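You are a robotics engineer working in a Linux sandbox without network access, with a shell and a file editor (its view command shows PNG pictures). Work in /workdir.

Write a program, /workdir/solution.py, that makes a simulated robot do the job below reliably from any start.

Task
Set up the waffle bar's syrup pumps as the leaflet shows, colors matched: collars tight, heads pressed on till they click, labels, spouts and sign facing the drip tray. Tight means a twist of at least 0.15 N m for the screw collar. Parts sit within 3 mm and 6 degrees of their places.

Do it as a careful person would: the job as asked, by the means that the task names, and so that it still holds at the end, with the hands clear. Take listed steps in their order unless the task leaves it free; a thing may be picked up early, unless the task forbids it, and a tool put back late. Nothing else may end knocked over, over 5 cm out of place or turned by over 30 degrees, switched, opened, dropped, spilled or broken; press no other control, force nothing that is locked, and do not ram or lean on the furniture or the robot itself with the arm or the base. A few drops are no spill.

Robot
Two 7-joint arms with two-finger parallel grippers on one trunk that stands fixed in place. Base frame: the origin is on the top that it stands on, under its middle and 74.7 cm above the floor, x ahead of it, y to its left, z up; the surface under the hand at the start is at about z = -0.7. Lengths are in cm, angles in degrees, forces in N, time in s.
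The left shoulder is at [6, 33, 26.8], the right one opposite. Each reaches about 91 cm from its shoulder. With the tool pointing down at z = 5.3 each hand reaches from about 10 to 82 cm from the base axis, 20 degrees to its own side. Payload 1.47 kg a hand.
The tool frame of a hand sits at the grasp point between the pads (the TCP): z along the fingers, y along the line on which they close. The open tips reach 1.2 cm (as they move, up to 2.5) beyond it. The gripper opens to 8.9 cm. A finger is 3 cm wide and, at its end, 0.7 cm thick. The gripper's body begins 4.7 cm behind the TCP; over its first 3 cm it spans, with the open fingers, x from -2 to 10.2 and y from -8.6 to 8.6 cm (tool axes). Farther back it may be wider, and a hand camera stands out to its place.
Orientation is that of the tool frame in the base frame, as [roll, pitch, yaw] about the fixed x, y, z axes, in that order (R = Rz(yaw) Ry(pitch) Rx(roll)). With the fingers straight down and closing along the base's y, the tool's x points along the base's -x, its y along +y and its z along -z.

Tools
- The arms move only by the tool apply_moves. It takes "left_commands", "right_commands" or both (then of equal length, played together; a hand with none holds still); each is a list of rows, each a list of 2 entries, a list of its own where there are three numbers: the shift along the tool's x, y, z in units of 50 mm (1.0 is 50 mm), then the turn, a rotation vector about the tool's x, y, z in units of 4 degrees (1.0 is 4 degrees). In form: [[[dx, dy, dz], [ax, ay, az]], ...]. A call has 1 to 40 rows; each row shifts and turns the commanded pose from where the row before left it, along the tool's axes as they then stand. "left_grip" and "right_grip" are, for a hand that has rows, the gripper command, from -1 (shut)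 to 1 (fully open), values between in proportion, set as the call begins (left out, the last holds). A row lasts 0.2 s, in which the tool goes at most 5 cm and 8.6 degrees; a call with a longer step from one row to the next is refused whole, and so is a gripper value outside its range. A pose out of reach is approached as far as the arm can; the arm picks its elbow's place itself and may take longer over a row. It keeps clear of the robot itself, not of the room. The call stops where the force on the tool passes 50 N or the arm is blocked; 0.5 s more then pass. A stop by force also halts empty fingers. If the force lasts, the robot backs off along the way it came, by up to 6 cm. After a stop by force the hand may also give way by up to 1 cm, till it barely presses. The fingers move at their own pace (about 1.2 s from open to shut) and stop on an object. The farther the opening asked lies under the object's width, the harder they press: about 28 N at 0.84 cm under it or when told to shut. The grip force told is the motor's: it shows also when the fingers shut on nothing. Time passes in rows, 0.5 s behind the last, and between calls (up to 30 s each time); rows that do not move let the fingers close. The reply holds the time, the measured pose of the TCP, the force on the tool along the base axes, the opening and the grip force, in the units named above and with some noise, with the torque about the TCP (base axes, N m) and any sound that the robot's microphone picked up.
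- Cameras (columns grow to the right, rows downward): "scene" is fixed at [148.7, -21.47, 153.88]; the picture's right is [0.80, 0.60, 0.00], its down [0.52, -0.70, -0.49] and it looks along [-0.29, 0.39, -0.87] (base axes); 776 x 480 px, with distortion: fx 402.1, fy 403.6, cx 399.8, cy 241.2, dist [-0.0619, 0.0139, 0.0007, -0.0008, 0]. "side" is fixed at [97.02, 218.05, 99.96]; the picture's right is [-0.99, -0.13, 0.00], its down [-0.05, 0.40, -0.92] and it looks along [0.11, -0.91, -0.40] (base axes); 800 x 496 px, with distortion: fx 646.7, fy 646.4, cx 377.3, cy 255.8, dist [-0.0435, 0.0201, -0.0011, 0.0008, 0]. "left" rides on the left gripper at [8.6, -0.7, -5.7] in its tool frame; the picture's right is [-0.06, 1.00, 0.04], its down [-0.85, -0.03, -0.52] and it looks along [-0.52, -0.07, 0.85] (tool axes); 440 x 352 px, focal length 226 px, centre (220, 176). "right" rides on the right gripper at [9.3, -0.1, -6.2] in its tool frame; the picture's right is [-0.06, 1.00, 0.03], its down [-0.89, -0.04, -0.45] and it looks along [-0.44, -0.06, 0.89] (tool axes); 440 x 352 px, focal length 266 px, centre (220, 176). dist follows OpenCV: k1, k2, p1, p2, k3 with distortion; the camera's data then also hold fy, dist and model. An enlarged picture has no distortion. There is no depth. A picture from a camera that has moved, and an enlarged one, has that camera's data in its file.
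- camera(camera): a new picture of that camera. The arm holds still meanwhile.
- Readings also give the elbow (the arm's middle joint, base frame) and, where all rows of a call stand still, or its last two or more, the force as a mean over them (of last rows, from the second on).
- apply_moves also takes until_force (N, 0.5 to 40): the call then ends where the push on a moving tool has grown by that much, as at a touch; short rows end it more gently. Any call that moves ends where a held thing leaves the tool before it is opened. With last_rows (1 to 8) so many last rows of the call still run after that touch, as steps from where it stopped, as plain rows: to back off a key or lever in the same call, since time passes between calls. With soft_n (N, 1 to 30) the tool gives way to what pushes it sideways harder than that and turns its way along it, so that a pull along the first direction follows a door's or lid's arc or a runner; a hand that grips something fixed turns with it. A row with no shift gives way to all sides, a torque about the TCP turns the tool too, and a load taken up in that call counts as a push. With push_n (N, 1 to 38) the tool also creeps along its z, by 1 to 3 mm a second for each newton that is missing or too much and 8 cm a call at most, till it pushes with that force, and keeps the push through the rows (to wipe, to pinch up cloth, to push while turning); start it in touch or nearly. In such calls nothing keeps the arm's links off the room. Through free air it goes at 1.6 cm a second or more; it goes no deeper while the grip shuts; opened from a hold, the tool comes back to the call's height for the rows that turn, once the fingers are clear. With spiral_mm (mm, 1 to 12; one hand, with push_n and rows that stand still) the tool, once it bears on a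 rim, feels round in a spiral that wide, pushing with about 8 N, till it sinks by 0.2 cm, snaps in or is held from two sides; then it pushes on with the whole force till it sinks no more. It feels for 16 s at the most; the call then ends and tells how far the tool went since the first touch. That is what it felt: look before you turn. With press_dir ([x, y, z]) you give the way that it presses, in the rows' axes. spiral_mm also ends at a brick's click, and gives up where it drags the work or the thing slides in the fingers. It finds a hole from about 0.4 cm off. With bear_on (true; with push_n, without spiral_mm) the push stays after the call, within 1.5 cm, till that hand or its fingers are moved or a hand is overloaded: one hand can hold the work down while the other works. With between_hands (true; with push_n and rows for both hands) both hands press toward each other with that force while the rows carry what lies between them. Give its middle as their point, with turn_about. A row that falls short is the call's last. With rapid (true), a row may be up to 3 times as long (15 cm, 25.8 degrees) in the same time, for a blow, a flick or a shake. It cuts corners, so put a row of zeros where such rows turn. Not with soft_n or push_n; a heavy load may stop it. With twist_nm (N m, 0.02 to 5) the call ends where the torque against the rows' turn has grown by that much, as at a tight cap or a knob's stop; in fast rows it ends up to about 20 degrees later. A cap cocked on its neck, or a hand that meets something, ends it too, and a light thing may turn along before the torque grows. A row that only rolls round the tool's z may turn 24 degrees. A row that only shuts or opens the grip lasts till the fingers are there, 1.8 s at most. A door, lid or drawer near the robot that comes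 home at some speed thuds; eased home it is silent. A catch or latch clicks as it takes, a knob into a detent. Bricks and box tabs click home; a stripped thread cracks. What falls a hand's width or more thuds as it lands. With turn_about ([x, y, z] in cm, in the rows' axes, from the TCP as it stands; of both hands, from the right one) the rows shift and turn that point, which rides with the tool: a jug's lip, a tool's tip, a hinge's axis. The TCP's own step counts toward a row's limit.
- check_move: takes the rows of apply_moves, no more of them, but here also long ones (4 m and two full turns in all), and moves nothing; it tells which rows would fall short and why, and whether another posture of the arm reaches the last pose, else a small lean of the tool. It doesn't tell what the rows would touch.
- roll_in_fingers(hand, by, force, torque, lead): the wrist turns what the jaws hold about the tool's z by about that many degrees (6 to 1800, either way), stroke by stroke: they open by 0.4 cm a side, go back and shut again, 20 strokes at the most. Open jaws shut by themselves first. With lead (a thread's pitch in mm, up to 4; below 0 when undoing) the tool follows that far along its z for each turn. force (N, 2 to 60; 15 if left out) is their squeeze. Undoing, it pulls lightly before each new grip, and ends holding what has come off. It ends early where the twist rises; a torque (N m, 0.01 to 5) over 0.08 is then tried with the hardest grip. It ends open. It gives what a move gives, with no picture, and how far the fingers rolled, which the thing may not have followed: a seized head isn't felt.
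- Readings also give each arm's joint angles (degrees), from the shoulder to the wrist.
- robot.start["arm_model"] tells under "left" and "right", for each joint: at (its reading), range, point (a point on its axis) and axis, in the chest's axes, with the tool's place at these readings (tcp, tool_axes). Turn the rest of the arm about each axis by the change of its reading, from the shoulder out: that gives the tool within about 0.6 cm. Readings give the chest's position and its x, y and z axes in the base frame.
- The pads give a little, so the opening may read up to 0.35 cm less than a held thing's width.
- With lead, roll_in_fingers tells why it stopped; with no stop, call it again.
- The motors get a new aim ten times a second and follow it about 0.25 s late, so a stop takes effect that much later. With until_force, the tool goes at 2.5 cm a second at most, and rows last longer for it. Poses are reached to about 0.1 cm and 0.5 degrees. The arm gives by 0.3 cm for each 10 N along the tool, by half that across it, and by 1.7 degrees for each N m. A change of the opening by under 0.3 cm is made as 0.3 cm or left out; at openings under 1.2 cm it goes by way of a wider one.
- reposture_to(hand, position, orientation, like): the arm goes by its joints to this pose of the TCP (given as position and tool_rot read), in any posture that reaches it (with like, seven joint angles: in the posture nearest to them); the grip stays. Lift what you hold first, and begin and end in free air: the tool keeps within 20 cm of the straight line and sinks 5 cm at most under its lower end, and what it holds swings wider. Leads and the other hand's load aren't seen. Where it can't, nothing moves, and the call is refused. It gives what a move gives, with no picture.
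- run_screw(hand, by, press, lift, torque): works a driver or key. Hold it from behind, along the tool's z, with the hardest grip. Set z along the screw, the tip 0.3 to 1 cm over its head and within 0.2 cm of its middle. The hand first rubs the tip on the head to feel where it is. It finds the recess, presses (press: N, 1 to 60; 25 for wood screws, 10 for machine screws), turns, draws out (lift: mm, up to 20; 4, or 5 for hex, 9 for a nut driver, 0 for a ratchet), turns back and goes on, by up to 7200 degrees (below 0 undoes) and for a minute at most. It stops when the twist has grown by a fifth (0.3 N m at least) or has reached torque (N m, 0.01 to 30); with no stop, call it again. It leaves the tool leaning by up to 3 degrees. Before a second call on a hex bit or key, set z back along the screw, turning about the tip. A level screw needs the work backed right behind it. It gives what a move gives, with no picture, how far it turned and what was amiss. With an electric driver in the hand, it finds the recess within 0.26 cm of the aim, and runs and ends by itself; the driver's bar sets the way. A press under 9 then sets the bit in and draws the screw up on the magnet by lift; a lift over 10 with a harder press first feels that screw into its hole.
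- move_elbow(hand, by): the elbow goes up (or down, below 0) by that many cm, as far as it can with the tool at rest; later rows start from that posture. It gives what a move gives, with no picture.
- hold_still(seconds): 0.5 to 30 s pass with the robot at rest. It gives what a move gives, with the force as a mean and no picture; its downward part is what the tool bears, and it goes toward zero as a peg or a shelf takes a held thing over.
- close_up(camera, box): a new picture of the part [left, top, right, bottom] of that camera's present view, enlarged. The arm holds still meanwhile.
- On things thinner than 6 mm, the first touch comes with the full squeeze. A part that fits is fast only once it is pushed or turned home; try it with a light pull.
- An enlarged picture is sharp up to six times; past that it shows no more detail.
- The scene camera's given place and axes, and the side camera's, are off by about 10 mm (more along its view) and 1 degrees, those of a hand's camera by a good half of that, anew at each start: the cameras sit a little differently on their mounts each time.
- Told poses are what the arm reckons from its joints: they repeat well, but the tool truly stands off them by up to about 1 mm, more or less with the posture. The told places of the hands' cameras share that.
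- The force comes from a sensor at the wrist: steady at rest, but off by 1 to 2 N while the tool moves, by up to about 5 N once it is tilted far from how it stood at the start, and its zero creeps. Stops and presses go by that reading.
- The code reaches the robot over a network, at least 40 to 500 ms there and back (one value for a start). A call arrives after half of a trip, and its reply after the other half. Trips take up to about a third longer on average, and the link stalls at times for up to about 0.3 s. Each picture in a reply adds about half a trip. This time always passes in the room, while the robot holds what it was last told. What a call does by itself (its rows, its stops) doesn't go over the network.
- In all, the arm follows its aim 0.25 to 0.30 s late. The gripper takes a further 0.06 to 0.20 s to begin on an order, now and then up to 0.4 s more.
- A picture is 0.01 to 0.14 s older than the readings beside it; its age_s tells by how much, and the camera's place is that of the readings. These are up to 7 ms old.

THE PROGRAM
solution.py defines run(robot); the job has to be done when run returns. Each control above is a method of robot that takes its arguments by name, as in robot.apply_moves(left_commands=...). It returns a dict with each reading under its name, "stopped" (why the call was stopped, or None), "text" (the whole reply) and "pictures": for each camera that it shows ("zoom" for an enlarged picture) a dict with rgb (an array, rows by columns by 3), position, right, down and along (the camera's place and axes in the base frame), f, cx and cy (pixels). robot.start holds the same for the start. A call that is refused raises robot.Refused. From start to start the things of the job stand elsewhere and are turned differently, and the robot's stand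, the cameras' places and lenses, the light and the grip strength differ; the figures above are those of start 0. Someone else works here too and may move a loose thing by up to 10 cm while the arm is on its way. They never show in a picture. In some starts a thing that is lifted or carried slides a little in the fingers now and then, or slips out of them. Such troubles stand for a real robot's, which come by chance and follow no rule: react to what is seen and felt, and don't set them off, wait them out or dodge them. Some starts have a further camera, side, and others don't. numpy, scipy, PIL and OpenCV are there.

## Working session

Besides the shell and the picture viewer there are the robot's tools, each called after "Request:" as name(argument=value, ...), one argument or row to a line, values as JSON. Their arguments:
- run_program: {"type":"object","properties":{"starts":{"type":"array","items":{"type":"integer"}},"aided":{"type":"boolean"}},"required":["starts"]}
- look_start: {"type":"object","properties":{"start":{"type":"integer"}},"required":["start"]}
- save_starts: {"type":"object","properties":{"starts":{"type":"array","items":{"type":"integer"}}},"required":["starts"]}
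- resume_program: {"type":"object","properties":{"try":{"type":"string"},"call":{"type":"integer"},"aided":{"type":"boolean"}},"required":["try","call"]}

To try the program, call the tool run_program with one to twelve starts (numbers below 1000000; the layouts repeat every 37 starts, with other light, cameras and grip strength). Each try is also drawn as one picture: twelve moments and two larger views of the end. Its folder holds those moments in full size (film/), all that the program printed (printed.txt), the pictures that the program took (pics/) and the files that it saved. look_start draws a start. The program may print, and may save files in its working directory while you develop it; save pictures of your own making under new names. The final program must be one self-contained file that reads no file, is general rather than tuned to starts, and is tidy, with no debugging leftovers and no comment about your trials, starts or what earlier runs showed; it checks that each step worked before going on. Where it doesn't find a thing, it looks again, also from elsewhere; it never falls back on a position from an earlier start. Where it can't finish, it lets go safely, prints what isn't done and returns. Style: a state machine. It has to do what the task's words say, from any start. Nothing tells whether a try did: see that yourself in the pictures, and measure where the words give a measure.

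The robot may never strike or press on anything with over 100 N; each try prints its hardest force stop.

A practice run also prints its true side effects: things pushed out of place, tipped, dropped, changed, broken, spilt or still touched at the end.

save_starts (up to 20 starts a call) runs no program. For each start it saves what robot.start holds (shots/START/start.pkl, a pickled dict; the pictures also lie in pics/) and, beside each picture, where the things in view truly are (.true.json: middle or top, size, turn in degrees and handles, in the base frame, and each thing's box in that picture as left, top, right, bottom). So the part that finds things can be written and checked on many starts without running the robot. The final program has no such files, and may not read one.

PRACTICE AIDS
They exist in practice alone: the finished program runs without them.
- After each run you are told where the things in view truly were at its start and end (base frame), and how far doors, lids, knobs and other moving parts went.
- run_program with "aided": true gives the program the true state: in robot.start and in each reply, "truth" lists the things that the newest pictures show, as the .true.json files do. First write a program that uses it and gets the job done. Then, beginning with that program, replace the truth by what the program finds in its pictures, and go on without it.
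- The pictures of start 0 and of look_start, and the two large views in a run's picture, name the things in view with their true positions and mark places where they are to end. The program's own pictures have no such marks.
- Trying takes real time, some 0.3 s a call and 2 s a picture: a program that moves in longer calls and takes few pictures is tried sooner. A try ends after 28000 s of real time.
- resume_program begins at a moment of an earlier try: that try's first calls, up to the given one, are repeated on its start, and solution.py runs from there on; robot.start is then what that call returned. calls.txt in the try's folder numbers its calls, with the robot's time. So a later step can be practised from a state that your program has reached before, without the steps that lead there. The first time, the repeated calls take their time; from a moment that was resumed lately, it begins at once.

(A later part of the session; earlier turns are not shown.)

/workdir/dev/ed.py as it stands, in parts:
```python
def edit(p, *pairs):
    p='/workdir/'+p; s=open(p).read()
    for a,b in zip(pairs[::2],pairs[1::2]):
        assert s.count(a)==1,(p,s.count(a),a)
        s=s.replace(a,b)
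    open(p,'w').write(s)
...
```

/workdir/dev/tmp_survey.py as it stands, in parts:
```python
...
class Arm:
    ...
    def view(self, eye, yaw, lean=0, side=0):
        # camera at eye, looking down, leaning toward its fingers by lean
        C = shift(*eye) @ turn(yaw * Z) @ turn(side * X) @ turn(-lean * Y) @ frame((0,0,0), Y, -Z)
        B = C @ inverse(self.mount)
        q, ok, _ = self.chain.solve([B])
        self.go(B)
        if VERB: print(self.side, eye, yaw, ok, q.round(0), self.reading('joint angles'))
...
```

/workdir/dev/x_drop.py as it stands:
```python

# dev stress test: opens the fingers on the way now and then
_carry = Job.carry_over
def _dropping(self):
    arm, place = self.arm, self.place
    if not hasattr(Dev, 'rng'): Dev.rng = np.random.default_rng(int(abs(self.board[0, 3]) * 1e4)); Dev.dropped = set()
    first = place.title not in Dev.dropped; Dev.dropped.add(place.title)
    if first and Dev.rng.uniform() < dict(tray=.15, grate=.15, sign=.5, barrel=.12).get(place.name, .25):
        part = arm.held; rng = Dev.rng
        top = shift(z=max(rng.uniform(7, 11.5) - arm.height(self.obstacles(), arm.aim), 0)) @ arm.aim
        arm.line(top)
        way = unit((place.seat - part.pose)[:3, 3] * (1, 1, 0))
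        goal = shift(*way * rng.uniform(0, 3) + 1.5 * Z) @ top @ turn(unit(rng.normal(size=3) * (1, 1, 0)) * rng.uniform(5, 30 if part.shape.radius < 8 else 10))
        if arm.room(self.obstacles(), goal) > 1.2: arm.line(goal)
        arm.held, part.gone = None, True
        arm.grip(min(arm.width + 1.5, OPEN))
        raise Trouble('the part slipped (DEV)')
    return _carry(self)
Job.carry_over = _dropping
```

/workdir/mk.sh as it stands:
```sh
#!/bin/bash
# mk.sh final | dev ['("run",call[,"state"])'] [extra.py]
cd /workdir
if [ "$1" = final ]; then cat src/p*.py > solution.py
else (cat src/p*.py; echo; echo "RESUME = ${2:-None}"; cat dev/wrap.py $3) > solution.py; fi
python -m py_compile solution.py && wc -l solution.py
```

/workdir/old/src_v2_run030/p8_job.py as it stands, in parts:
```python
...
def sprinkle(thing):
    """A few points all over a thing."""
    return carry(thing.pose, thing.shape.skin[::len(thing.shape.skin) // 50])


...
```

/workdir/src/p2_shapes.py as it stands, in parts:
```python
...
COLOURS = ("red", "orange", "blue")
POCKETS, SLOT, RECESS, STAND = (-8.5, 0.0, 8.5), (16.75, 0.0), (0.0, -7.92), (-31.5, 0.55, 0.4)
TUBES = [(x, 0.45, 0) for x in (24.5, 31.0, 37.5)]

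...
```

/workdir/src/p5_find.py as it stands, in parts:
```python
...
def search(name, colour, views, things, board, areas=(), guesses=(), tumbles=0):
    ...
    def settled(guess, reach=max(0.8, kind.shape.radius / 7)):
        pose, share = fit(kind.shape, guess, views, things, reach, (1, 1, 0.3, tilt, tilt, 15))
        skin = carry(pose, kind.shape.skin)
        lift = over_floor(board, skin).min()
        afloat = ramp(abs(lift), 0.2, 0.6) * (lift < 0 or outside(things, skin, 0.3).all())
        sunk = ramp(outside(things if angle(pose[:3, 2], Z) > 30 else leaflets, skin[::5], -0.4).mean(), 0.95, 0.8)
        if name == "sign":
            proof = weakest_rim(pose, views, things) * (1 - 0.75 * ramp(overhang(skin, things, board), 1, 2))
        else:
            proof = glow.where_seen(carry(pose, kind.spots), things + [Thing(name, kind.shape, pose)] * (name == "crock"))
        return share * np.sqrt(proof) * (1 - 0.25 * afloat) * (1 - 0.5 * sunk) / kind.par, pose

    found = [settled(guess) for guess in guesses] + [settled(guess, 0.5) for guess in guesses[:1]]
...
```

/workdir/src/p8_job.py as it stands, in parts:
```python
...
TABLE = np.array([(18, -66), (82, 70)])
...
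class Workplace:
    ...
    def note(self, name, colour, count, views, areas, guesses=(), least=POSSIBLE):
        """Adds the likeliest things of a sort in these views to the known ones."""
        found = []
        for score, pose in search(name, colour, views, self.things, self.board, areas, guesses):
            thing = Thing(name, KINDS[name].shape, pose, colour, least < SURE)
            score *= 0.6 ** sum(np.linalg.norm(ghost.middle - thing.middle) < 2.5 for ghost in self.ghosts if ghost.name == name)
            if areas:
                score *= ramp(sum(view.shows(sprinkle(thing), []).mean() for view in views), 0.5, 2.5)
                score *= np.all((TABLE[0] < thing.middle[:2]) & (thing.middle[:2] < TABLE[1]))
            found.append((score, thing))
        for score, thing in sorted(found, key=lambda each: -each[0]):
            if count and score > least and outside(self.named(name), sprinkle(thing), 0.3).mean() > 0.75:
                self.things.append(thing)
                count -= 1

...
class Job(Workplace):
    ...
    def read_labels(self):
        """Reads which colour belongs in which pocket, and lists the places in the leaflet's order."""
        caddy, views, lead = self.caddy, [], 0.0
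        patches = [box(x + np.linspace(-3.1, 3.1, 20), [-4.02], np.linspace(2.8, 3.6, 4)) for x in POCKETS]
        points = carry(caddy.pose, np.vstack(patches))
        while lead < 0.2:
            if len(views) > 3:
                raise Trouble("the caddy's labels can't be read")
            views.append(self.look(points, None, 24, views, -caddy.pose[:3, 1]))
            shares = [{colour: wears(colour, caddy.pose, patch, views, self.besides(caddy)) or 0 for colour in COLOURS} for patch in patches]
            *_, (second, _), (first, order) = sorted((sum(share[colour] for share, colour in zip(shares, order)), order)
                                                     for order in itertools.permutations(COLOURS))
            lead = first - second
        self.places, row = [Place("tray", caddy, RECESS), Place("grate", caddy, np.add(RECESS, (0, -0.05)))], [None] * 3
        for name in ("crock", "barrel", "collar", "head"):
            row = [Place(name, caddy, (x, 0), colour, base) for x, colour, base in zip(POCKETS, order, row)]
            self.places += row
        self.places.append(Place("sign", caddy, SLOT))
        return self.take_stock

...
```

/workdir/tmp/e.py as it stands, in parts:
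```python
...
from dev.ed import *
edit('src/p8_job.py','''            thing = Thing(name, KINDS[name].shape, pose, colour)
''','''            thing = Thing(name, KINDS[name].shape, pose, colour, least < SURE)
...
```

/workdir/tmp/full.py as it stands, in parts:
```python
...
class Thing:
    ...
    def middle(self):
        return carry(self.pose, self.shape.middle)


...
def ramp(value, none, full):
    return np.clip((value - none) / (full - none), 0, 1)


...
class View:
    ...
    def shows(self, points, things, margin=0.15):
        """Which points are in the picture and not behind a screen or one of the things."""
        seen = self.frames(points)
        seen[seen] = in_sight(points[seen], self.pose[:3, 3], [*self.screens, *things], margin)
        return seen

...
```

View /workdir/tmp/m.png

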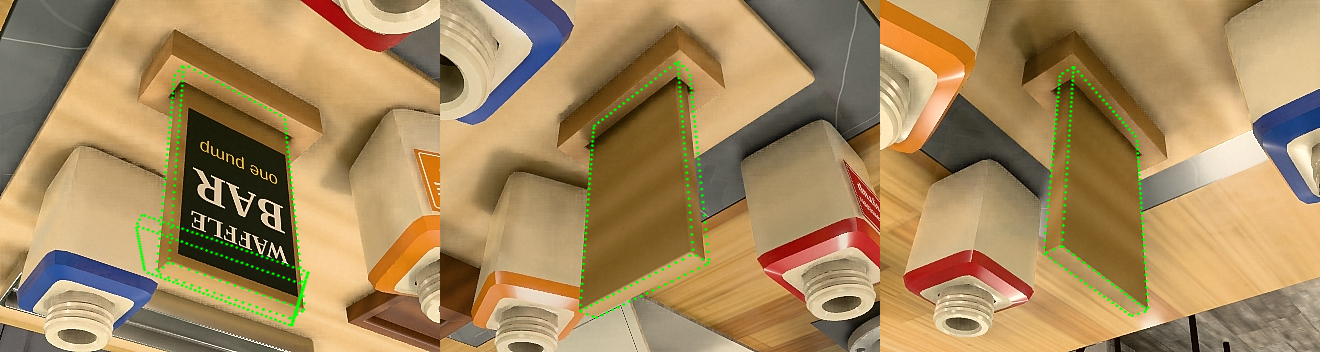

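```bash
cd /workdir && cat > tmp/e1.py <<'E'
from dev.ed import *
edit('src/p5_find.py',
'''        return share * np.sqrt(proof) * (1 - 0.25 * afloat) * (1 - 0.5 * sunk) / kind.par, pose
''','''        witnessed = ramp(sum(view.shows(skin[::len(skin) // 50], []).mean() for view in views), 0.5, 2.5) if areas else 1
        return share * np.sqrt(proof) * witnessed * (1 - 0.25 * afloat) * (1 - 0.5 * sunk) / kind.par, pose
''')
edit('src/p8_job.py',
"""            if areas:
                score *= ramp(sum(view.shows(sprinkle(thing), []).mean() for view in views), 0.5, 2.5)
                score *= np.all((TABLE[0] < thing.middle[:2]) & (thing.middle[:2] < TABLE[1]))
            found.append((score, thing))
""","""            if not areas or np.all((TABLE[0] < thing.middle[:2]) & (thing.middle[:2] < TABLE[1])):
                found.append((score, thing))
""",
"np.add(RECESS, (0, -0.05))","GRATE_SEAT")
edit('src/p2_shapes.py',
"POCKETS, SLOT, RECESS, STAND = (-8.5, 0.0, 8.5), (16.75, 0.0), (0.0, -7.92), (-31.5, 0.55, 0.4)\nTUBES = [(x, 0.45, 0) for x in (24.5, 31.0, 37.5)]",
"POCKETS, SLOT, RECESS, GRATE_SEAT = (-8.5, 0.0, 8.5), (16.75, 0.0), (0.0, -7.92), (0.0, -8.07)\nSTAND, TUBES = (-31.5, 0.55, 0.4), [(x, 0.45, 0) for x in (24.5, 31.0, 37.5)]")
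E
PYTHONPATH=. python tmp/e1.py
export OMP_NUM_THREADS=1; (python -m dev.fake 3 > tmp/a.txt 2>&1 &); python -m dev.t_sur '032_start38[38]' all; sleep 30; tail tmp/a.txt; grep -h "refine sign" runs/031*/trace.txt runs/027_start196/trace.txt | grep -v "tilt 0.0" | cut -c1-150
```

```text
032_start383 cad 138|26 lea |26 sig 52| gra 105|25 tra 84|65 hear 121| heao 95|18 heab 143| cror 98|23 croo 123|11 crob 105|15 col 124/117/104|29 bar 124/120/108|19 101s
032_start388 cad 116|24 lea |52 sig 71| gra 117|23 tra 77|67 hear 135|18 heao 94|23 heab 127| cror 162|21 croo 129|13 crob 130|10 col 125/124/108|26 bar 142/137/69|19 91s
orange pump's head: the caddy is not where it was
The syrup pumps are set up.
mem 251 calls 625 pics 192 real 162s cpu 159s
 727  refine sign [ 47.82 -11.1    0.52] z[-0.16 -0.99 -0.  ] yaw-9.0 ERR[0.03 0.06 0.  ] tilt 90.2/90 yaw -9.0
 731  refine sign [ 46.24 -20.98   0.49] z[0.16 0.99 0.  ] yaw-9.0 ERR[0.03 0.06 0.  ] tilt 89.8/90 yaw -9.0
 823  refine sign [ 39.61 -42.57   0.34] z[-0.08 -0.99 -0.1 ] yaw-4.5 ERR[ 0.03  0.07 -0.07] tilt 95.9/95 yaw 176.0
 827  refine sign [ 39.61 -42.58   0.37] z[-0.08 -0.99 -0.09] yaw175.6 ERR[0.03 0.05 0.01] tilt 95.3/95 yaw 176.0
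 908  refine sign [ 30.92 -37.8    0.99] z[-0.08 -0.99 -0.13] yaw-4.4 ERR[ 0.04  0.06 -0.06] tilt 97.5/98 yaw -5.0
 918  refine sign [ 30.92 -37.81   1.01] z[-0.07 -0.99 -0.13] yaw-4.4 ERR[ 0.05  0.05 -0.05] tilt 97.6/98 yaw -5.0
 759  refine sign [ 49.74 -30.91   1.  ] z[ 0.86 -0.52  0.  ] yaw58.8 ERR[ 0.02 -0.1   0.01] tilt 89.9/90 yaw -121.0
 763  refine sign [ 49.75 -30.9    1.01] z[ 0.85 -0.52  0.  ] yaw-121.3 ERR[ 0.03 -0.1   0.01] tilt 89.9/90 yaw -121.0
 826  refine sign [75.25 56.51 -0.14] z[-0.8   0.03  0.6 ] yaw-91.8 ERR[ 27.26 106.27   0.37] tilt 53.0/96 yaw 89.0
 838  refine sign [78.02 43.69  2.44] z[ 0.03  1.   -0.01] yaw-178.1 ERR[34.15 98.29 -0.14] tilt 90.8/96 yaw 89.0
 857  refine sign [72.16 61.96  2.96] z[-0.77  0.06  0.64] yaw-91.3 ERR[ 24.33 111.86   3.65] tilt 50.3/96 yaw 89.0
 862  refine sign [64.48 62.56  9.23] z[ 0.76 -0.06 -0.65] yaw-92.7 ERR[ 24.29 111.86   3.5 ] tilt 130.2/96 yaw 89.0
 889  refine sign [66.24 59.47  2.47] z[-0.07  0.61  0.79] yaw-177.9 ERR[ 21.88 112.14   3.9 ] tilt 38.1/96 yaw 89.0
 893  refine sign [65.54 65.58 10.32] z[ 0.07 -0.61 -0.79] yaw-178.0 ERR[ 21.88 112.12   3.88] tilt 142.0/96 yaw 89.0
1016  refine sign [ 43.83 -54.6    2.08] z[0.03 0.99 0.1 ] yaw85.2 ERR[-0.03 -0.02  0.07] tilt 84.4/96 yaw 89.0
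1022  refine sign [ 43.8  -54.62   2.05] z[0.03 0.99 0.1 ] yaw84.2 ERR[-0.05 -0.04  0.04] tilt 84.4/96 yaw 89.0
1026  refine sign [ 44.1  -44.65   3.03] z[-0.03 -0.99 -0.1 ] yaw84.5 ERR[-0.05 -0.02  0.04] tilt 95.6/96 yaw 89.0
 841  refine sign [ 29.73 -24.74  -0.06] z[0.3  0.16 0.94] yaw-79.2 ERR[-19.59   7.06   4.05] tilt 19.7/90 yaw 50.0
 855  refine sign [26.37 -7.24 -0.02] z[ 0.01 -1.   -0.01] yaw0.5 ERR[-24.39  18.76  -0.65] tilt 90.3/90 yaw 50.0
 877  refine sign [26.42 -4.92  0.41] z[ 0.01 -1.   -0.01] yaw1.0 ERR[-24.32  21.08  -0.23] tilt 90.5/90 yaw 50.0
 887  refine sign [26.38 -4.27  0.23] z[ 0.01 -1.   -0.01] yaw1.0 ERR[-24.36  21.73  -0.42] tilt 90.6/90 yaw 50.0
 905  refine sign [26.39 -9.85 -0.36] z[-0.01  1.    0.05] yaw-178.3 ERR[-24.46  26.14  -0.71] tilt 87.1/90 yaw 50.0
 919  refine sign [26.24 -0.4  -0.27] z[ 0.02 -1.    0.  ] yaw0.8 ERR[-24.48  25.6   -0.84] tilt 89.7/90 yaw 50.0
 932  refine sign [ 26.38 -10.36  -0.28] z[-0.02  1.   -0.  ] yaw-179.1 ERR[-24.5   25.64  -0.9 ] tilt 90.2/90 yaw 50.0
 945  refine sign [26.22 -0.22 -0.25] z[ 0.01 -1.    0.  ] yaw0.8 ERR[-24.5   25.78  -0.84] tilt 89.8/90 yaw 50.0
```

```bash
cd /workdir && for r in runs/032*; do grep "search sign" $r/trace.txt | sed 's/.*sign *\[\([0-9.]*\).*/\1/' | tr '\n' ' '; echo; done; rm -rf runs/026_* runs/027_*; cp -r src old/src_v2_run033 && ./mk.sh dev None dev/x_drop.py && tail -3 solution.py
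```

```text
0.59 0.82 0.94 0.91 
0.59 0.99 1.13 1.41 
0.64 0.9 0.92 1.22 
0.69 1.29 1.27 1.1 
0.52 0.93 0.94 1.06 
0.92 1.15 1.03 1.17 
0.72 0.88 0.65 0.29 0.5 0.36 0.16 0.17 0.78 0.78 0.78 1.02 0.87 1.24 
0.67 0.99 0.95 1.27 
0.73 1.28 1.31 1.33 
0.31 0.88 0.94 1.06 
0.62 1.0 1.06 1.3 
0.46 1.02 0.84 0.84 
2057 solution.py
        raise Trouble('the part slipped (DEV)')
    return _carry(self)
Job.carry_over = _dropping
```

Request:
run_program(
  starts=[427,419,426,435,432,410,436,437,438,440,442,443],
  aided=true,
)

```text
start 427: the program ran to its end; ended at 2278 s after 1143 calls; force stops 0; side effects: wafflebar head blueberry on the floor; picture: runs/033_start427/film.png
truly, at the start (base frame, cm): maple syrup crock middle [38.3, -20.8, 5.0], turned -80.0 degrees; blueberry syrup crock middle [49.2, -32.5, 5.0], turned 94.0 degrees; strawberry syrup crock middle [67.2, -20.5, 5.0], turned -66.0 degrees; pump barrel middle [35.4, 24.7, 5.6], turned -134.0 degrees; pump barrel middle [50.9, 38.1, 1.5], turned -123.0 degrees; pump barrel middle [31.1, 34.3, 1.5], turned -94.0 degrees; long drip tray middle [59.4, -21.2, 1.4], turned 94.0 degrees; drip grate middle [57.2, 7.8, 1.2], turned 94.0 degrees; waffle bar sign middle [39.6, -31.2, 5.9], turned -86.0 degrees; screw collar middle [41.4, 25.0, 1.3], turned 31.0 degrees; screw collar middle [30.5, 27.4, 1.3], turned -77.0 degrees; screw collar middle [53.5, 42.2, 1.3], turned -17.0 degrees; orange pump head middle [42.0, 44.7, 0.9], turned -15.0 degrees; blue pump head middle [34.2, 45.8, 0.9], turned -30.0 degrees; red pump head middle [57.5, 30.0, 1.7], turned 96.0 degrees; syrup caddy middle [41.3, 4.3, 2.4], turned 94.0 degrees
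truly, at the end (base frame, cm): maple syrup crock middle [38.4, -8.3, 6.2], turned 94.0 degrees; blueberry syrup crock middle [37.7, 0.3, 6.2], turned 95.0 degrees; strawberry syrup crock middle [37.1, 8.7, 6.2], turned 96.0 degrees; pump barrel middle [38.5, -8.2, 9.2], turned -38.0 degrees; pump barrel middle [37.7, 0.3, 9.2], turned -31.0 degrees; pump barrel middle [37.2, 8.6, 9.2], turned -73.0 degrees; long drip tray middle [45.7, 0.8, 2.1], turned -86.0 degrees; drip grate middle [45.8, 0.9, 3.1], turned 94.0 degrees; waffle bar sign middle [39.6, -31.2, 5.9], turned -86.0 degrees; screw collar middle [38.4, -8.3, 10.5], turned -72.0 degrees; screw collar middle [37.7, 0.3, 10.5], turned -122.0 degrees; screw collar middle [37.1, 8.7, 10.5], turned -146.0 degrees; orange pump head middle [40.5, -8.1, 14.1], turned 93.0 degrees; blue pump head middle [-38.0, 61.7, -73.4], turned -80.0 degrees; red pump head middle [39.2, 8.8, 14.1], turned 94.0 degrees
orange pump's collar: the part slipped (DEV)
orange pump's collar: the part is not where it was
blue pump's head: the part slipped (DEV)
Not done: blue pump's head, sign.
mem 301 calls 1143 pics 425 real 3582s cpu 474s

start 419: the program ran to its end; ended at 1372 s after 677 calls; force stops 0; side effects: none; picture: runs/033_start419/film.png
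truly, at the start (base frame, cm): maple syrup crock middle [36.5, -34.3, 4.4], turned 41.0 degrees; blueberry syrup crock middle [40.8, -49.2, 4.1], turned -174.0 degrees; strawberry syrup crock middle [52.8, -32.8, 4.5], turned 89.0 degrees; pump barrel middle [35.9, 18.5, 0.5], turned 143.0 degrees; pump barrel middle [57.3, 30.8, 1.1], turned 76.0 degrees; pump barrel middle [60.4, 38.4, 0.3], turned -33.0 degrees; long drip tray middle [63.9, -31.4, 0.9], turned 89.0 degrees; drip grate middle [64.2, -2.4, 0.7], turned 89.0 degrees; waffle bar sign middle [43.3, -39.7, 5.4], turned -91.0 degrees; screw collar middle [70.3, 7.5, 0.8], turned -157.0 degrees; screw collar middle [52.3, 22.4, 0.8], turned 5.0 degrees; screw collar middle [52.2, 34.8, 0.8], turned -26.0 degrees; orange pump head middle [43.4, 37.6, 0.5], turned 7.0 degrees; blue pump head middle [69.7, 24.2, 1.3], turned -141.0 degrees; red pump head middle [60.5, 18.1, 1.3], turned -133.0 degrees; syrup bar leaflet middle [22.5, -0.3, 12.5], turned 97.0 degrees
truly, at the end (base frame, cm): maple syrup crock middle [44.0, -16.8, 5.7], turned 89.0 degrees; blueberry syrup crock middle [44.2, -8.3, 5.7], turned 90.0 degrees; strawberry syrup crock middle [44.3, 0.3, 5.7], turned 89.0 degrees; pump barrel middle [44.1, -8.2, 8.7], turned 154.0 degrees; pump barrel middle [44.0, -16.8, 8.7], turned -59.0 degrees; pump barrel middle [44.2, 0.3, 8.7], turned 26.0 degrees; long drip tray middle [52.1, -8.2, 1.6], turned 89.0 degrees; drip grate middle [52.2, -8.3, 2.6], turned 89.0 degrees; waffle bar sign middle [44.3, 8.5, 6.8], turned 89.0 degrees; screw collar middle [44.3, 0.3, 10.1], turned -2.0 degrees; screw collar middle [44.0, -16.8, 10.1], turned -146.0 degrees; screw collar middle [44.2, -8.3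, 10.1], turned -39.0 degrees; orange pump head middle [46.0, -16.8, 13.6], turned 89.0 degrees; blue pump head middle [46.1, -8.2, 13.7], turned 90.0 degrees; red pump head middle [46.2, 0.3, 13.7], turned 89.0 degrees
tray: the fingers did not get the part
blue pump's collar: the part slipped (DEV)
The syrup pumps are set up.
mem 255 calls 677 pics 205 real 2361s cpu 173s

start 426: the program ran to its end; ended at 1642 s after 809 calls; force stops 0; side effects: none; picture: runs/033_start426/film.png
truly, at the start (base frame, cm): maple syrup crock middle [40.1, -18.0, 4.7], turned -100.0 degrees; blueberry syrup crock middle [54.2, -37.4, 3.9], turned -31.0 degrees; strawberry syrup crock middle [50.9, -19.8, 4.7], turned 97.0 degrees; pump barrel middle [28.2, 41.4, 1.0], turned 156.0 degrees; pump barrel middle [35.7, 37.2, 1.3], turned -67.0 degrees; pump barrel middle [48.2, 43.0, 1.3], turned -163.0 degrees; long drip tray middle [61.6, -17.0, 1.1], turned 97.0 degrees; drip grate middle [58.3, 11.8, 0.9], turned 97.0 degrees; waffle bar sign middle [42.3, -27.8, 5.6], turned -83.0 degrees; screw collar middle [41.4, 27.5, 1.0], turned 101.0 degrees; screw collar middle [51.5, 53.2, 0.2], turned -41.0 degrees; screw collar middle [36.7, 38.1, 4.2], turned -110.0 degrees; orange pump head middle [49.7, 35.6, 1.4], turned 72.0 degrees; blue pump head middle [44.0, 48.1, 1.4], turned 158.0 degrees; red pump head middle [58.7, 37.4, 1.4], turned 81.0 degrees; syrup caddy middle [42.5, 7.7, 2.1], turned 97.0 degrees
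truly, at the end (base frame, cm): maple syrup crock middle [40.1, -5.0, 5.9], turned 97.0 degrees; blueberry syrup crock middle [39.2, 3.5, 5.9], turned 98.0 degrees; strawberry syrup crock middle [38.2, 11.9, 5.9], turned 98.0 degrees; pump barrel middle [39.2, 3.4, 8.9], turned -60.0 degrees; pump barrel middle [38.2, 11.9, 8.9], turned -136.0 degrees; pump barrel middle [40.1, -5.0, 8.9], turned -63.0 degrees; long drip tray middle [47.1, 4.4, 1.8], turned 97.0 degrees; drip grate middle [47.2, 4.4, 2.8], turned -83.0 degrees; waffle bar sign middle [37.2, 20.1, 7.0], turned 97.0 degrees; screw collar middle [40.1, -5.0, 10.3], turned 125.0 degrees; screw collar middle [38.2, 11.9, 10.3], turned -81.0 degrees; screw collar middle [39.2, 3.5, 10.3], turned -107.0 degrees; orange pump head middle [42.1, -4.8, 13.8], turned 97.0 degrees; blue pump head middle [41.2, 3.7, 13.8], turned 96.0 degrees; red pump head middle [40.2, 12.2, 13.8], turned 97.0 degrees
blue pump's crock: the part slipped (DEV)
red pump's barrel: the part does not go in
sign: the part slipped (DEV)
The syrup pumps are set up.
mem 313 calls 809 pics 240 real 2917s cpu 285s

start 435: the program ran to its end; ended at 1414 s after 688 calls; force stops 0; side effects: none; picture: runs/033_start435/film.png
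truly, at the start (base frame, cm): maple syrup crock middle [43.3, -30.0, 5.3], turned -90.0 degrees; blueberry syrup crock middle [38.7, -50.9, 4.5], turned -20.0 degrees; strawberry syrup crock middle [34.8, -34.8, 4.5], turned -90.0 degrees; pump barrel middle [42.4, 14.4, 5.9], turned -165.0 degrees; pump barrel middle [50.8, 15.6, 1.8], turned 94.0 degrees; pump barrel middle [59.7, 37.3, 1.2], turned 117.0 degrees; long drip tray middle [65.0, -32.2, 1.7], turned 93.0 degrees; drip grate middle [63.7, -3.2, 1.5], turned 93.0 degrees; waffle bar sign middle [44.9, -41.6, 6.2], turned -87.0 degrees; screw collar middle [68.5, 11.8, 1.6], turned 47.0 degrees; screw collar middle [54.1, 35.5, 1.3], turned 66.0 degrees; screw collar middle [44.8, 33.7, 1.6], turned -136.0 degrees; orange pump head middle [65.8, 23.0, 2.0], turned 14.0 degrees; blue pump head middle [61.6, 16.5, 2.0], turned 71.0 degrees; red pump head middle [36.2, 26.8, 2.0], turned -38.0 degrees; syrup bar leaflet middle [21.4, -5.8, 13.2], turned 93.0 degrees
truly, at the end (base frame, cm): maple syrup crock middle [43.4, -18.8, 6.5], turned 91.0 degrees; blueberry syrup crock middle [43.3, -10.3, 6.5], turned 91.0 degrees; strawberry syrup crock middle [43.2, -1.8, 6.5], turned 91.0 degrees; pump barrel middle [43.4, -18.8, 9.5], turned -152.0 degrees; pump barrel middle [43.3, -10.3, 9.5], turned -49.0 degrees; pump barrel middle [43.2, -1.8, 9.5], turned -125.0 degrees; long drip tray middle [51.2, -10.2, 2.4], turned -89.0 degrees; drip grate middle [51.3, -10.2, 3.4], turned 91.0 degrees; waffle bar sign middle [42.9, 6.5, 7.6], turned 91.0 degrees; screw collar middle [43.4, -18.8, 10.8], turned 158.0 degrees; screw collar middle [43.2, -1.8, 10.8], turned 78.0 degrees; screw collar middle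 [43.3, -10.3, 10.8], turned 155.0 degrees; orange pump head middle [45.4, -18.8, 14.4], turned 88.0 degrees; blue pump head middle [45.3, -10.2, 14.4], turned 92.0 degrees; red pump head middle [45.2, -1.8, 14.4], turned 91.0 degrees
red pump's head: the part slipped (DEV)
The syrup pumps are set up.
mem 251 calls 688 pics 206 real 2462s cpu 165s

start 432: the program ran to its end; ended at 2770 s after 1178 calls; force stops 0; side effects: none; picture: runs/033_start432/film.png
truly, at the start (base frame, cm): maple syrup crock middle [52.6, -41.2, 4.4], turned 120.0 degrees; blueberry syrup crock middle [53.5, -32.4, 5.2], turned 93.0 degrees; strawberry syrup crock middle [32.8, -21.7, 4.4], turned 77.0 degrees; pump barrel middle [33.5, 24.3, 1.0], turned -11.0 degrees; pump barrel middle [59.3, 46.0, 1.4], turned -167.0 degrees; pump barrel middle [49.8, 38.2, 1.8], turned -93.0 degrees; long drip tray middle [64.0, -21.4, 1.6], turned 93.0 degrees; drip grate middle [62.6, 7.6, 1.4], turned 93.0 degrees; waffle bar sign middle [44.0, -30.9, 6.1], turned -85.0 degrees; screw collar middle [34.0, 30.9, 1.2], turned -29.0 degrees; screw collar middle [62.2, 33.4, 1.5], turned -146.0 degrees; screw collar middle [40.2, 41.7, 1.5], turned 142.0 degrees; orange pump head middle [49.1, 32.0, 2.0], turned 39.0 degrees; blue pump head middle [53.2, 44.6, 2.0], turned 157.0 degrees; red pump head middle [66.4, 42.9, 2.0], turned 86.0 degrees; syrup bar leaflet middle [20.2, 6.7, 13.2], turned 95.0 degrees
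truly, at the end (base frame, cm): maple syrup crock middle [43.3, -8.0, 6.4], turned 93.0 degrees; blueberry syrup crock middle [43.0, 0.5, 6.4], turned 93.0 degrees; strawberry syrup crock middle [42.5, 9.0, 6.4], turned 93.0 degrees; pump barrel middle [42.5, 9.0, 9.4], turned -164.0 degrees; pump barrel middle [43.0, 0.6, 9.4], turned 123.0 degrees; pump barrel middle [43.4, -7.9, 9.4], turned -34.0 degrees; long drip tray middle [50.9, 1.0, 2.3], turned 93.0 degrees; drip grate middle [51.0, 1.1, 3.3], turned -87.0 degrees; waffle bar sign middle [42.1, 17.2, 7.5], turned 93.0 degrees; screw collar middle [43.0, 0.5, 10.8], turned -144.0 degrees; screw collar middle [43.3, -8.0, 10.8], turned -12.0 degrees; screw collar middle [42.5, 9.0, 10.8], turned -51.0 degrees; orange pump head middle [45.4, -7.8, 14.4], turned 93.0 degrees; blue pump head middle [45.0, 0.7, 14.3], turned 93.0 degrees; red pump head middle [44.5, 9.1, 14.3], turned 93.0 degrees
orange pump's crock: the part slipped (DEV)
blue pump's crock: the part slipped (DEV)
blue pump's barrel: the part slipped (DEV)
orange pump's collar: the part slipped (DEV)
blue pump's collar: the fingers did not get the part
red pump's head: the part is not where it was
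red pump's head: the part is not where it was
sign: the part slipped (DEV)
The syrup pumps are set up.
mem 317 calls 1178 pics 353 real 4082s cpu 534s

start 410: the program ran to its end; ended at 2148 s after 998 calls; force stops 0; side effects: none; picture: runs/033_start410/film.png
truly, at the start (base frame, cm): maple syrup crock middle [24.5, -27.1, 4.4], turned -164.0 degrees; blueberry syrup crock middle [34.1, -27.0, 5.2], turned -57.0 degrees; strawberry syrup crock middle [45.2, -30.9, 5.2], turned 88.0 degrees; pump barrel middle [33.6, 18.8, 1.8], turned 162.0 degrees; pump barrel middle [53.6, 20.7, 1.8], turned -80.0 degrees; pump barrel middle [42.0, 35.6, 1.8], turned 44.0 degrees; long drip tray middle [56.2, -29.8, 1.6], turned 88.0 degrees; drip grate middle [57.3, -0.8, 1.4], turned 88.0 degrees; waffle bar sign middle [35.4, -37.6, 6.1], turned 86.0 degrees; screw collar middle [33.4, 31.0, 1.5], turned -72.0 degrees; screw collar middle [49.2, 25.0, 1.5], turned -51.0 degrees; screw collar middle [61.3, 37.5, 1.4], turned 98.0 degrees; orange pump head middle [54.6, 26.3, 2.0], turned -111.0 degrees; blue pump head middle [53.2, 36.6, 2.0], turned 93.0 degrees; red pump head middle [65.2, 19.4, 2.0], turned 90.0 degrees; syrup caddy middle [41.0, -2.5, 2.6], turned 88.0 degrees
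truly, at the end (base frame, cm): maple syrup crock middle [36.8, -14.7, 6.4], turned 89.0 degrees; blueberry syrup crock middle [37.0, -6.1, 6.4], turned 88.0 degrees; strawberry syrup crock middle [37.4, 2.3, 6.4], turned 89.0 degrees; pump barrel middle [37.4, 2.3, 9.4], turned -101.0 degrees; pump barrel middle [36.8, -14.7, 9.4], turned -22.0 degrees; pump barrel middle [37.1, -6.1, 9.4], turned -64.0 degrees; long drip tray middle [45.1, -6.4, 2.3], turned 88.0 degrees; drip grate middle [45.2, -6.4, 3.3], turned -92.0 degrees; waffle bar sign middle [37.6, 10.6, 7.5], turned 88.0 degrees; screw collar middle [37.4, 2.3, 10.8], turned 162.0 degrees; screw collar middle [36.8, -14.7, 10.8], turned 6.0 degrees; screw collar middle [37.0, -6.1, 10.8], turned 19.0 degrees; orange pump head middle [38.8, -14.7, 14.3], turned 88.0 degrees; blue pump head middle [39.1, -6.2, 14.3], turned 88.0 degrees; red pump head middle [39.3, 2.3, 14.3], turned 88.0 degrees
blue pump's collar: the part slipped (DEV)
sign: the part slipped (DEV)
sign: the part slipped out of the fingers
The syrup pumps are set up.
mem 530 calls 998 pics 328 real 3826s cpu 754s

start 436: the program ran to its end; ended at 1422 s after 698 calls; force stops 0; side effects: none; picture: runs/033_start436/film.png
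truly, at the start (base frame, cm): maple syrup crock middle [39.3, -22.7, 4.4], turned -96.0 degrees; blueberry syrup crock middle [45.9, -44.5, 3.6], turned 79.0 degrees; strawberry syrup crock middle [36.5, -29.0, 4.4], turned -16.0 degrees; pump barrel middle [41.5, 22.3, 5.0], turned -111.0 degrees; pump barrel middle [38.5, 29.0, 1.0], turned -178.0 degrees; pump barrel middle [50.7, 42.6, 0.6], turned -62.0 degrees; long drip tray middle [62.0, -25.2, 0.8], turned 90.0 degrees; drip grate middle [62.0, 3.8, 0.6], turned 90.0 degrees; waffle bar sign middle [41.5, -33.7, 5.3], turned -90.0 degrees; screw collar middle [68.7, 11.4, 0.7], turned 69.0 degrees; screw collar middle [36.0, 39.9, 0.7], turned 157.0 degrees; screw collar middle [45.3, 39.4, 0.7], turned 82.0 degrees; orange pump head middle [59.2, 27.2, 1.2], turned 76.0 degrees; blue pump head middle [66.4, 27.5, 1.2], turned -164.0 degrees; red pump head middle [62.0, 35.6, 1.2], turned -71.0 degrees; syrup bar leaflet middle [24.5, 10.0, 12.4], turned 90.0 degrees
truly, at the end (base frame, cm): maple syrup crock middle [42.1, -10.8, 5.6], turned 90.0 degrees; blueberry syrup crock middle [41.9, -2.2, 5.6], turned 91.0 degrees; strawberry syrup crock middle [42.0, 6.3, 5.6], turned 92.0 degrees; pump barrel middle [42.1, -10.8, 8.6], turned 70.0 degrees; pump barrel middle [42.0, -2.2, 8.6], turned -22.0 degrees; pump barrel middle [41.9, 6.2, 8.6], turned -153.0 degrees; long drip tray middle [50.0, -2.1, 1.5], turned -90.0 degrees; drip grate middle [50.1, -2.1, 2.5], turned 90.0 degrees; waffle bar sign middle [41.5, -33.7, 5.3], turned -90.0 degrees; screw collar middle [42.0, 6.3, 10.0], turned -120.0 degrees; screw collar middle [41.9, -2.2, 10.0], turned -92.0 degrees; screw collar middle [42.1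, -10.8, 10.0], turned -12.0 degrees; orange pump head middle [44.1, -10.8, 13.5], turned 90.0 degrees; blue pump head middle [67.9, 28.6, 1.2], turned 55.0 degrees; red pump head middle [62.0, 35.6, 1.2], turned -71.0 degrees; syrup board middle [53.0, 0.8, 2.8], turned 90.0 degrees
red pump's crock: the part slipped out of the fingers
red pump's crock: the left arm has no free way
red pump's crock: the left arm has no free way
red pump's crock: the left arm has no free way
red pump's crock: the fingers met something
blue pump's collar: the part slipped (DEV)
blue pump's head: the part slipped (DEV)
blue pump's head: the left arm has no free way
blue pump's head: the left arm has no free way
red pump's head: the left arm has no free way
red pump's head: the left arm has no free way
red pump's head: the left arm has no free way
blue pump's head: the left arm has no free way
red pump's head: the left arm has no free way
red pump's head: the left arm has no free way
red pump's head: the left arm has no free way
blue pump's head: the left arm has no free way
blue pump's head: the left arm has no free way
red pump's head: the left arm has no free way
red pump's head: the left arm has no free way
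red pump's head: the left arm has no free way
blue pump's head: the left arm has no free way
red pump's head: the left arm has no free way
red pump's head: the left arm has no free way
red pump's head: the left arm has no free way
Not done: blue pump's head, red pump's head, sign.
mem 252 calls 698 pics 196 real 2343s cpu 197s

start 437: the program ran to its end; ended at 1868 s after 909 calls; force stops 1, the hardest at 50 N; side effects: none; picture: runs/033_start437/film.png
truly, at the start (base frame, cm): maple syrup crock middle [43.4, -28.7, 5.3], turned 122.0 degrees; blueberry syrup crock middle [68.9, -48.3, 4.5], turned 11.0 degrees; strawberry syrup crock middle [38.0, -39.7, 4.8], turned 2.0 degrees; pump barrel middle [32.4, 20.7, 1.0], turned 31.0 degrees; pump barrel middle [37.8, 39.0, 1.0], turned 56.0 degrees; pump barrel middle [36.8, 32.2, 1.8], turned -175.0 degrees; long drip tray middle [66.4, -29.3, 1.7], turned 94.0 degrees; drip grate middle [64.6, -0.3, 1.5], turned 94.0 degrees; waffle bar sign middle [46.5, -39.0, 6.2], turned -85.0 degrees; screw collar middle [68.5, 14.2, 1.6], turned -59.0 degrees; screw collar middle [47.7, 26.3, 1.6], turned 168.0 degrees; screw collar middle [60.7, 41.1, 0.8], turned 17.0 degrees; orange pump head middle [51.2, 21.8, 2.0], turned 81.0 degrees; blue pump head middle [49.4, 41.2, 1.2], turned -158.0 degrees; red pump head middle [65.8, 32.6, 2.0], turned 33.0 degrees; syrup bar leaflet middle [25.6, -5.5, 13.2], turned 93.0 degrees
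truly, at the end (base frame, cm): maple syrup crock middle [45.6, -16.1, 6.5], turned 94.0 degrees; blueberry syrup crock middle [45.0, -7.7, 6.5], turned 94.0 degrees; strawberry syrup crock middle [44.5, 0.8, 6.5], turned 94.0 degrees; pump barrel middle [45.7, -16.1, 9.4], turned 79.0 degrees; pump barrel middle [45.0, -7.7, 9.4], turned -16.0 degrees; pump barrel middle [44.5, 0.8, 9.4], turned 164.0 degrees; long drip tray middle [52.9, -7.2, 2.4], turned -86.0 degrees; drip grate middle [53.0, -7.2, 3.4], turned 94.0 degrees; waffle bar sign middle [43.9, 9.0, 7.6], turned 94.0 degrees; screw collar middle [45.0, -7.7, 10.8], turned 155.0 degrees; screw collar middle [45.6, -16.1, 10.8], turned -61.0 degrees; screw collar middle [44.5, 0.8, 10.8], turned -9.0 degrees; orange pump head middle [47.6, -16.0, 14.3], turned 93.0 degrees; blue pump head middle [47.0, -7.5, 14.3], turned 94.0 degrees; red pump head middle [46.5, 0.9, 14.4], turned 93.0 degrees
blue pump's crock: the part slipped (DEV)
orange pump's barrel: the part slipped (DEV)
red pump's barrel: the right arm has no free way
red pump's barrel: the right arm has no free way
red pump's barrel: the right arm has no free way
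red pump's barrel: the part slipped (DEV)
orange pump's collar: the part slipped (DEV)
red pump's collar: the part slipped (DEV)
red pump's head: the part slipped out of the fingers
The syrup pumps are set up.
mem 250 calls 909 pics 264 real 3070s cpu 257s

start 438: the program ran to its end; ended at 3233 s after 1304 calls; force stops 0; side effects: wafflebar sign on the floor; picture: runs/033_start438/film.png
truly, at the start (base frame, cm): maple syrup crock middle [39.5, -29.4, 5.0], turned -7.0 degrees; blueberry syrup crock middle [34.0, -48.2, 4.6], turned -86.0 degrees; strawberry syrup crock middle [49.4, -33.1, 5.0], turned 84.0 degrees; pump barrel middle [73.9, 10.3, 1.2], turned 112.0 degrees; pump barrel middle [69.0, 21.2, 1.6], turned -103.0 degrees; pump barrel middle [37.6, 28.3, 0.8], turned -7.0 degrees; long drip tray middle [60.5, -32.7, 1.4], turned 84.0 degrees; drip grate middle [63.4, -3.8, 1.2], turned 84.0 degrees; waffle bar sign middle [39.3, -39.1, 5.9], turned -96.0 degrees; screw collar middle [55.6, 14.5, 1.3], turned 33.0 degrees; screw collar middle [53.8, 40.4, 0.5], turned 13.0 degrees; screw collar middle [62.9, 38.6, 0.5], turned -42.0 degrees; orange pump head middle [63.7, 27.4, 1.8], turned 83.0 degrees; blue pump head middle [54.9, 29.8, 1.8], turned 169.0 degrees; red pump head middle [61.9, 16.6, 1.8], turned -116.0 degrees; syrup caddy middle [47.1, -4.5, 2.4], turned 84.0 degrees
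truly, at the end (base frame, cm): maple syrup crock middle [42.0, -16.2, 6.2], turned 85.0 degrees; blueberry syrup crock middle [43.0, -7.8, 6.2], turned 84.0 degrees; strawberry syrup crock middle [43.8, 0.7, 6.2], turned 85.0 degrees; pump barrel middle [43.0, -7.8, 9.2], turned 66.0 degrees; pump barrel middle [42.1, -16.2, 9.2], turned -60.0 degrees; pump barrel middle [43.8, 0.6, 9.2], turned 132.0 degrees; long drip tray middle [50.9, -8.7, 2.1], turned -96.0 degrees; drip grate middle [51.0, -8.6, 3.1], turned -96.0 degrees; waffle bar sign middle [146.1, 3.6, -71.5], turned 172.0 degrees; screw collar middle [42.0, -16.2, 10.6], turned 65.0 degrees; screw collar middle [43.8, 0.7, 10.6], turned -158.0 degrees; screw collar middle [43.0, -7.8, 10.6], turned -162.0 degrees; orange pump head middle [44.0, -16.4, 14.1], turned 84.0 degrees; blue pump head middle [45.0, -7.9, 14.1], turned 85.0 degrees; red pump head middle [45.7, 0.4, 14.1], turned 84.0 degrees
grate: the part slipped (DEV)
orange pump's collar: the part slipped (DEV)
blue pump's collar: the part slipped (DEV)
orange pump's head: the part slipped (DEV)
blue pump's head: the part slipped (DEV)
sign: the part slipped (DEV)
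sign: the part does not go in
Not done: sign.
mem 575 calls 1304 pics 432 real 5182s cpu 1236s

start 440: the program ran to its end; ended at 1585 s after 818 calls; force stops 0; side effects: none; picture: runs/033_start440/film.png
truly, at the start (base frame, cm): maple syrup crock middle [36.8, -22.2, 4.5], turned 120.0 degrees; blueberry syrup crock middle [30.4, -33.1, 4.2], turned -138.0 degrees; strawberry syrup crock middle [48.0, -28.1, 4.5], turned 89.0 degrees; pump barrel middle [66.6, 22.1, 1.1], turned -100.0 degrees; pump barrel middle [44.8, 34.1, 1.1], turned 9.0 degrees; pump barrel middle [36.5, 33.6, 1.1], turned 173.0 degrees; long drip tray middle [59.1, -26.8, 0.9], turned 89.0 degrees; drip grate middle [59.6, 2.2, 0.7], turned 89.0 degrees; waffle bar sign middle [38.4, -34.9, 5.4], turned -91.0 degrees; screw collar middle [34.9, 25.1, 0.8], turned -50.0 degrees; screw collar middle [47.9, 21.1, 0.8], turned 94.0 degrees; screw collar middle [44.7, 41.6, 0.5], turned -158.0 degrees; orange pump head middle [57.1, 24.8, 1.3], turned 14.0 degrees; blue pump head middle [67.2, 16.7, 1.3], turned 180.0 degrees; red pump head middle [61.8, 37.5, 1.3], turned 103.0 degrees; syrup caddy middle [43.4, 0.2, 1.9], turned 89.0 degrees
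truly, at the end (base frame, cm): maple syrup crock middle [39.1, -12.1, 5.7], turned 88.0 degrees; blueberry syrup crock middle [39.3, -3.6, 5.7], turned 88.0 degrees; strawberry syrup crock middle [39.7, 4.9, 5.7], turned 88.0 degrees; pump barrel middle [39.8, 4.9, 8.7], turned -41.0 degrees; pump barrel middle [39.4, -3.6, 8.7], turned -23.0 degrees; pump barrel middle [39.1, -12.1, 8.7], turned -57.0 degrees; long drip tray middle [47.4, -3.8, 1.6], turned -92.0 degrees; drip grate middle [47.5, -3.8, 2.6], turned 88.0 degrees; waffle bar sign middle [39.9, 13.2, 6.8], turned 88.0 degrees; screw collar middle [39.1, -12.1, 10.1], turned 169.0 degrees; screw collar middle [39.3, -3.6, 10.1], turned -74.0 degrees; screw collar middle [39.7, 4.9, 10.1], turned 162.0 degrees; orange pump head middle [41.1, -12.2, 13.6], turned 87.0 degrees; blue pump head middle [41.4, -3.7, 13.6], turned 89.0 degrees; red pump head middle [41.7, 4.8, 13.6], turned 88.0 degrees
blue pump's head: the part is not where it was
sign: the part slipped (DEV)
sign: the fingers met something
sign: the fingers met something
sign: the fingers met something
The syrup pumps are set up.
mem 304 calls 818 pics 244 real 2697s cpu 203s

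start 442: the program ran to its end; ended at 1771 s after 804 calls; force stops 1, the hardest at 50 N; side effects: none; picture: runs/033_start442/film.png
truly, at the start (base frame, cm): maple syrup crock middle [44.5, -24.7, 4.7], turned 83.0 degrees; blueberry syrup crock middle [57.4, -39.1, 4.7], turned 96.0 degrees; strawberry syrup crock middle [38.3, -44.5, 3.9], turned -59.0 degrees; pump barrel middle [33.1, 17.6, 0.5], turned 42.0 degrees; pump barrel middle [64.6, 41.0, 0.5], turned -89.0 degrees; pump barrel middle [43.0, 38.8, 0.7], turned -104.0 degrees; long drip tray middle [67.2, -27.5, 1.1], turned 96.0 degrees; drip grate middle [64.1, 1.3, 0.9], turned 96.0 degrees; waffle bar sign middle [47.7, -38.2, 5.6], turned -84.0 degrees; screw collar middle [69.2, 15.4, 1.0], turned -132.0 degrees; screw collar middle [48.7, 31.9, 1.0], turned 83.0 degrees; screw collar middle [61.6, 33.6, 1.0], turned -36.0 degrees; orange pump head middle [34.9, 31.7, 1.5], turned -113.0 degrees; blue pump head middle [56.3, 26.0, 1.5], turned 175.0 degrees; red pump head middle [67.5, 26.0, 1.5], turned 33.0 degrees; syrup caddy middle [48.3, -2.7, 2.1], turned 96.0 degrees
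truly, at the end (base frame, cm): maple syrup crock middle [46.0, -15.3, 5.9], turned 97.0 degrees; blueberry syrup crock middle [45.1, -6.9, 5.9], turned 96.0 degrees; strawberry syrup crock middle [44.1, 1.5, 5.9], turned 96.0 degrees; pump barrel middle [44.1, 1.6, 8.9], turned 153.0 degrees; pump barrel middle [45.1, -6.9, 8.9], turned -44.0 degrees; pump barrel middle [46.0, -15.4, 8.9], turned -15.0 degrees; long drip tray middle [52.9, -5.8, 1.8], turned -84.0 degrees; drip grate middle [53.0, -5.8, 2.8], turned -84.0 degrees; waffle bar sign middle [43.1, 9.7, 7.0], turned 97.0 degrees; screw collar middle [44.1, 1.5, 10.3], turned -29.0 degrees; screw collar middle [46.0, -15.3, 10.3], turned -70.0 degrees; screw collar middle [45.1, -6.9, 10.3], turned -122.0 degrees; orange pump head middle [47.9, -15.2, 13.8], turned 95.0 degrees; blue pump head middle [47.0, -6.7, 13.8], turned 96.0 degrees; red pump head middle [46.1, 1.8, 13.8], turned 97.0 degrees
blue pump's crock: the part slipped (DEV)
blue pump's crock: the fingers met something
blue pump's crock: the fingers met something
blue pump's crock: the fingers met something
red pump's collar: the part slipped (DEV)
The syrup pumps are set up.
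mem 254 calls 804 pics 230 real 2929s cpu 212s

start 443: the program ran to its end; ended at 1494 s after 700 calls; force stops 0; side effects: none; picture: runs/033_start443/film.png
truly, at the start (base frame, cm): maple syrup crock middle [34.9, -28.2, 4.5], turned 16.0 degrees; blueberry syrup crock middle [48.6, -48.4, 3.7], turned -140.0 degrees; strawberry syrup crock middle [29.2, -42.4, 3.7], turned -17.0 degrees; pump barrel middle [37.4, 18.3, 1.0], turned 132.0 degrees; pump barrel middle [54.9, 39.9, 0.2], turned 73.0 degrees; pump barrel middle [46.2, 23.8, 1.0], turned 168.0 degrees; long drip tray middle [60.4, -29.7, 0.9], turned 87.0 degrees; drip grate middle [61.7, -0.7, 0.7], turned 87.0 degrees; waffle bar sign middle [39.5, -37.2, 5.4], turned -93.0 degrees; screw collar middle [48.4, 17.6, 0.8], turned -98.0 degrees; screw collar middle [40.8, 36.6, 0.8], turned 172.0 degrees; screw collar middle [48.4, 32.2, 0.8], turned 44.0 degrees; orange pump head middle [69.4, 19.7, 1.2], turned 143.0 degrees; blue pump head middle [64.2, 35.9, 1.2], turned 120.0 degrees; red pump head middle [63.1, 28.8, 1.2], turned -114.0 degrees; syrup bar leaflet middle [21.2, 6.7, 12.4], turned 87.0 degrees
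truly, at the end (base frame, cm): maple syrup crock middle [41.0, -14.3, 5.7], turned 88.0 degrees; blueberry syrup crock middle [41.5, -5.8, 5.7], turned 88.0 degrees; strawberry syrup crock middle [41.9, 2.7, 5.7], turned 88.0 degrees; pump barrel middle [41.5, -5.8, 8.7], turned -20.0 degrees; pump barrel middle [41.9, 2.7, 8.7], turned -85.0 degrees; pump barrel middle [41.1, -14.3, 8.7], turned -56.0 degrees; long drip tray middle [49.5, -6.1, 1.6], turned 87.0 degrees; drip grate middle [49.6, -6.1, 2.6], turned 87.0 degrees; waffle bar sign middle [42.3, 11.0, 6.8], turned 87.0 degrees; screw collar middle [41.9, 2.7, 10.0], turned 19.0 degrees; screw collar middle [41.0, -14.3, 10.0], turned 158.0 degrees; screw collar middle [41.5, -5.8, 10.0], turned -19.0 degrees; orange pump head middle [43.1, -14.4, 13.6], turned 87.0 degrees; blue pump head middle [43.5, -5.9, 13.6], turned 88.0 degrees; red pump head middle [43.9, 2.6, 13.6], turned 88.0 degrees
red pump's collar: the part slipped (DEV)
The syrup pumps are set up.
mem 253 calls 700 pics 201 real 2606s cpu 193s
```

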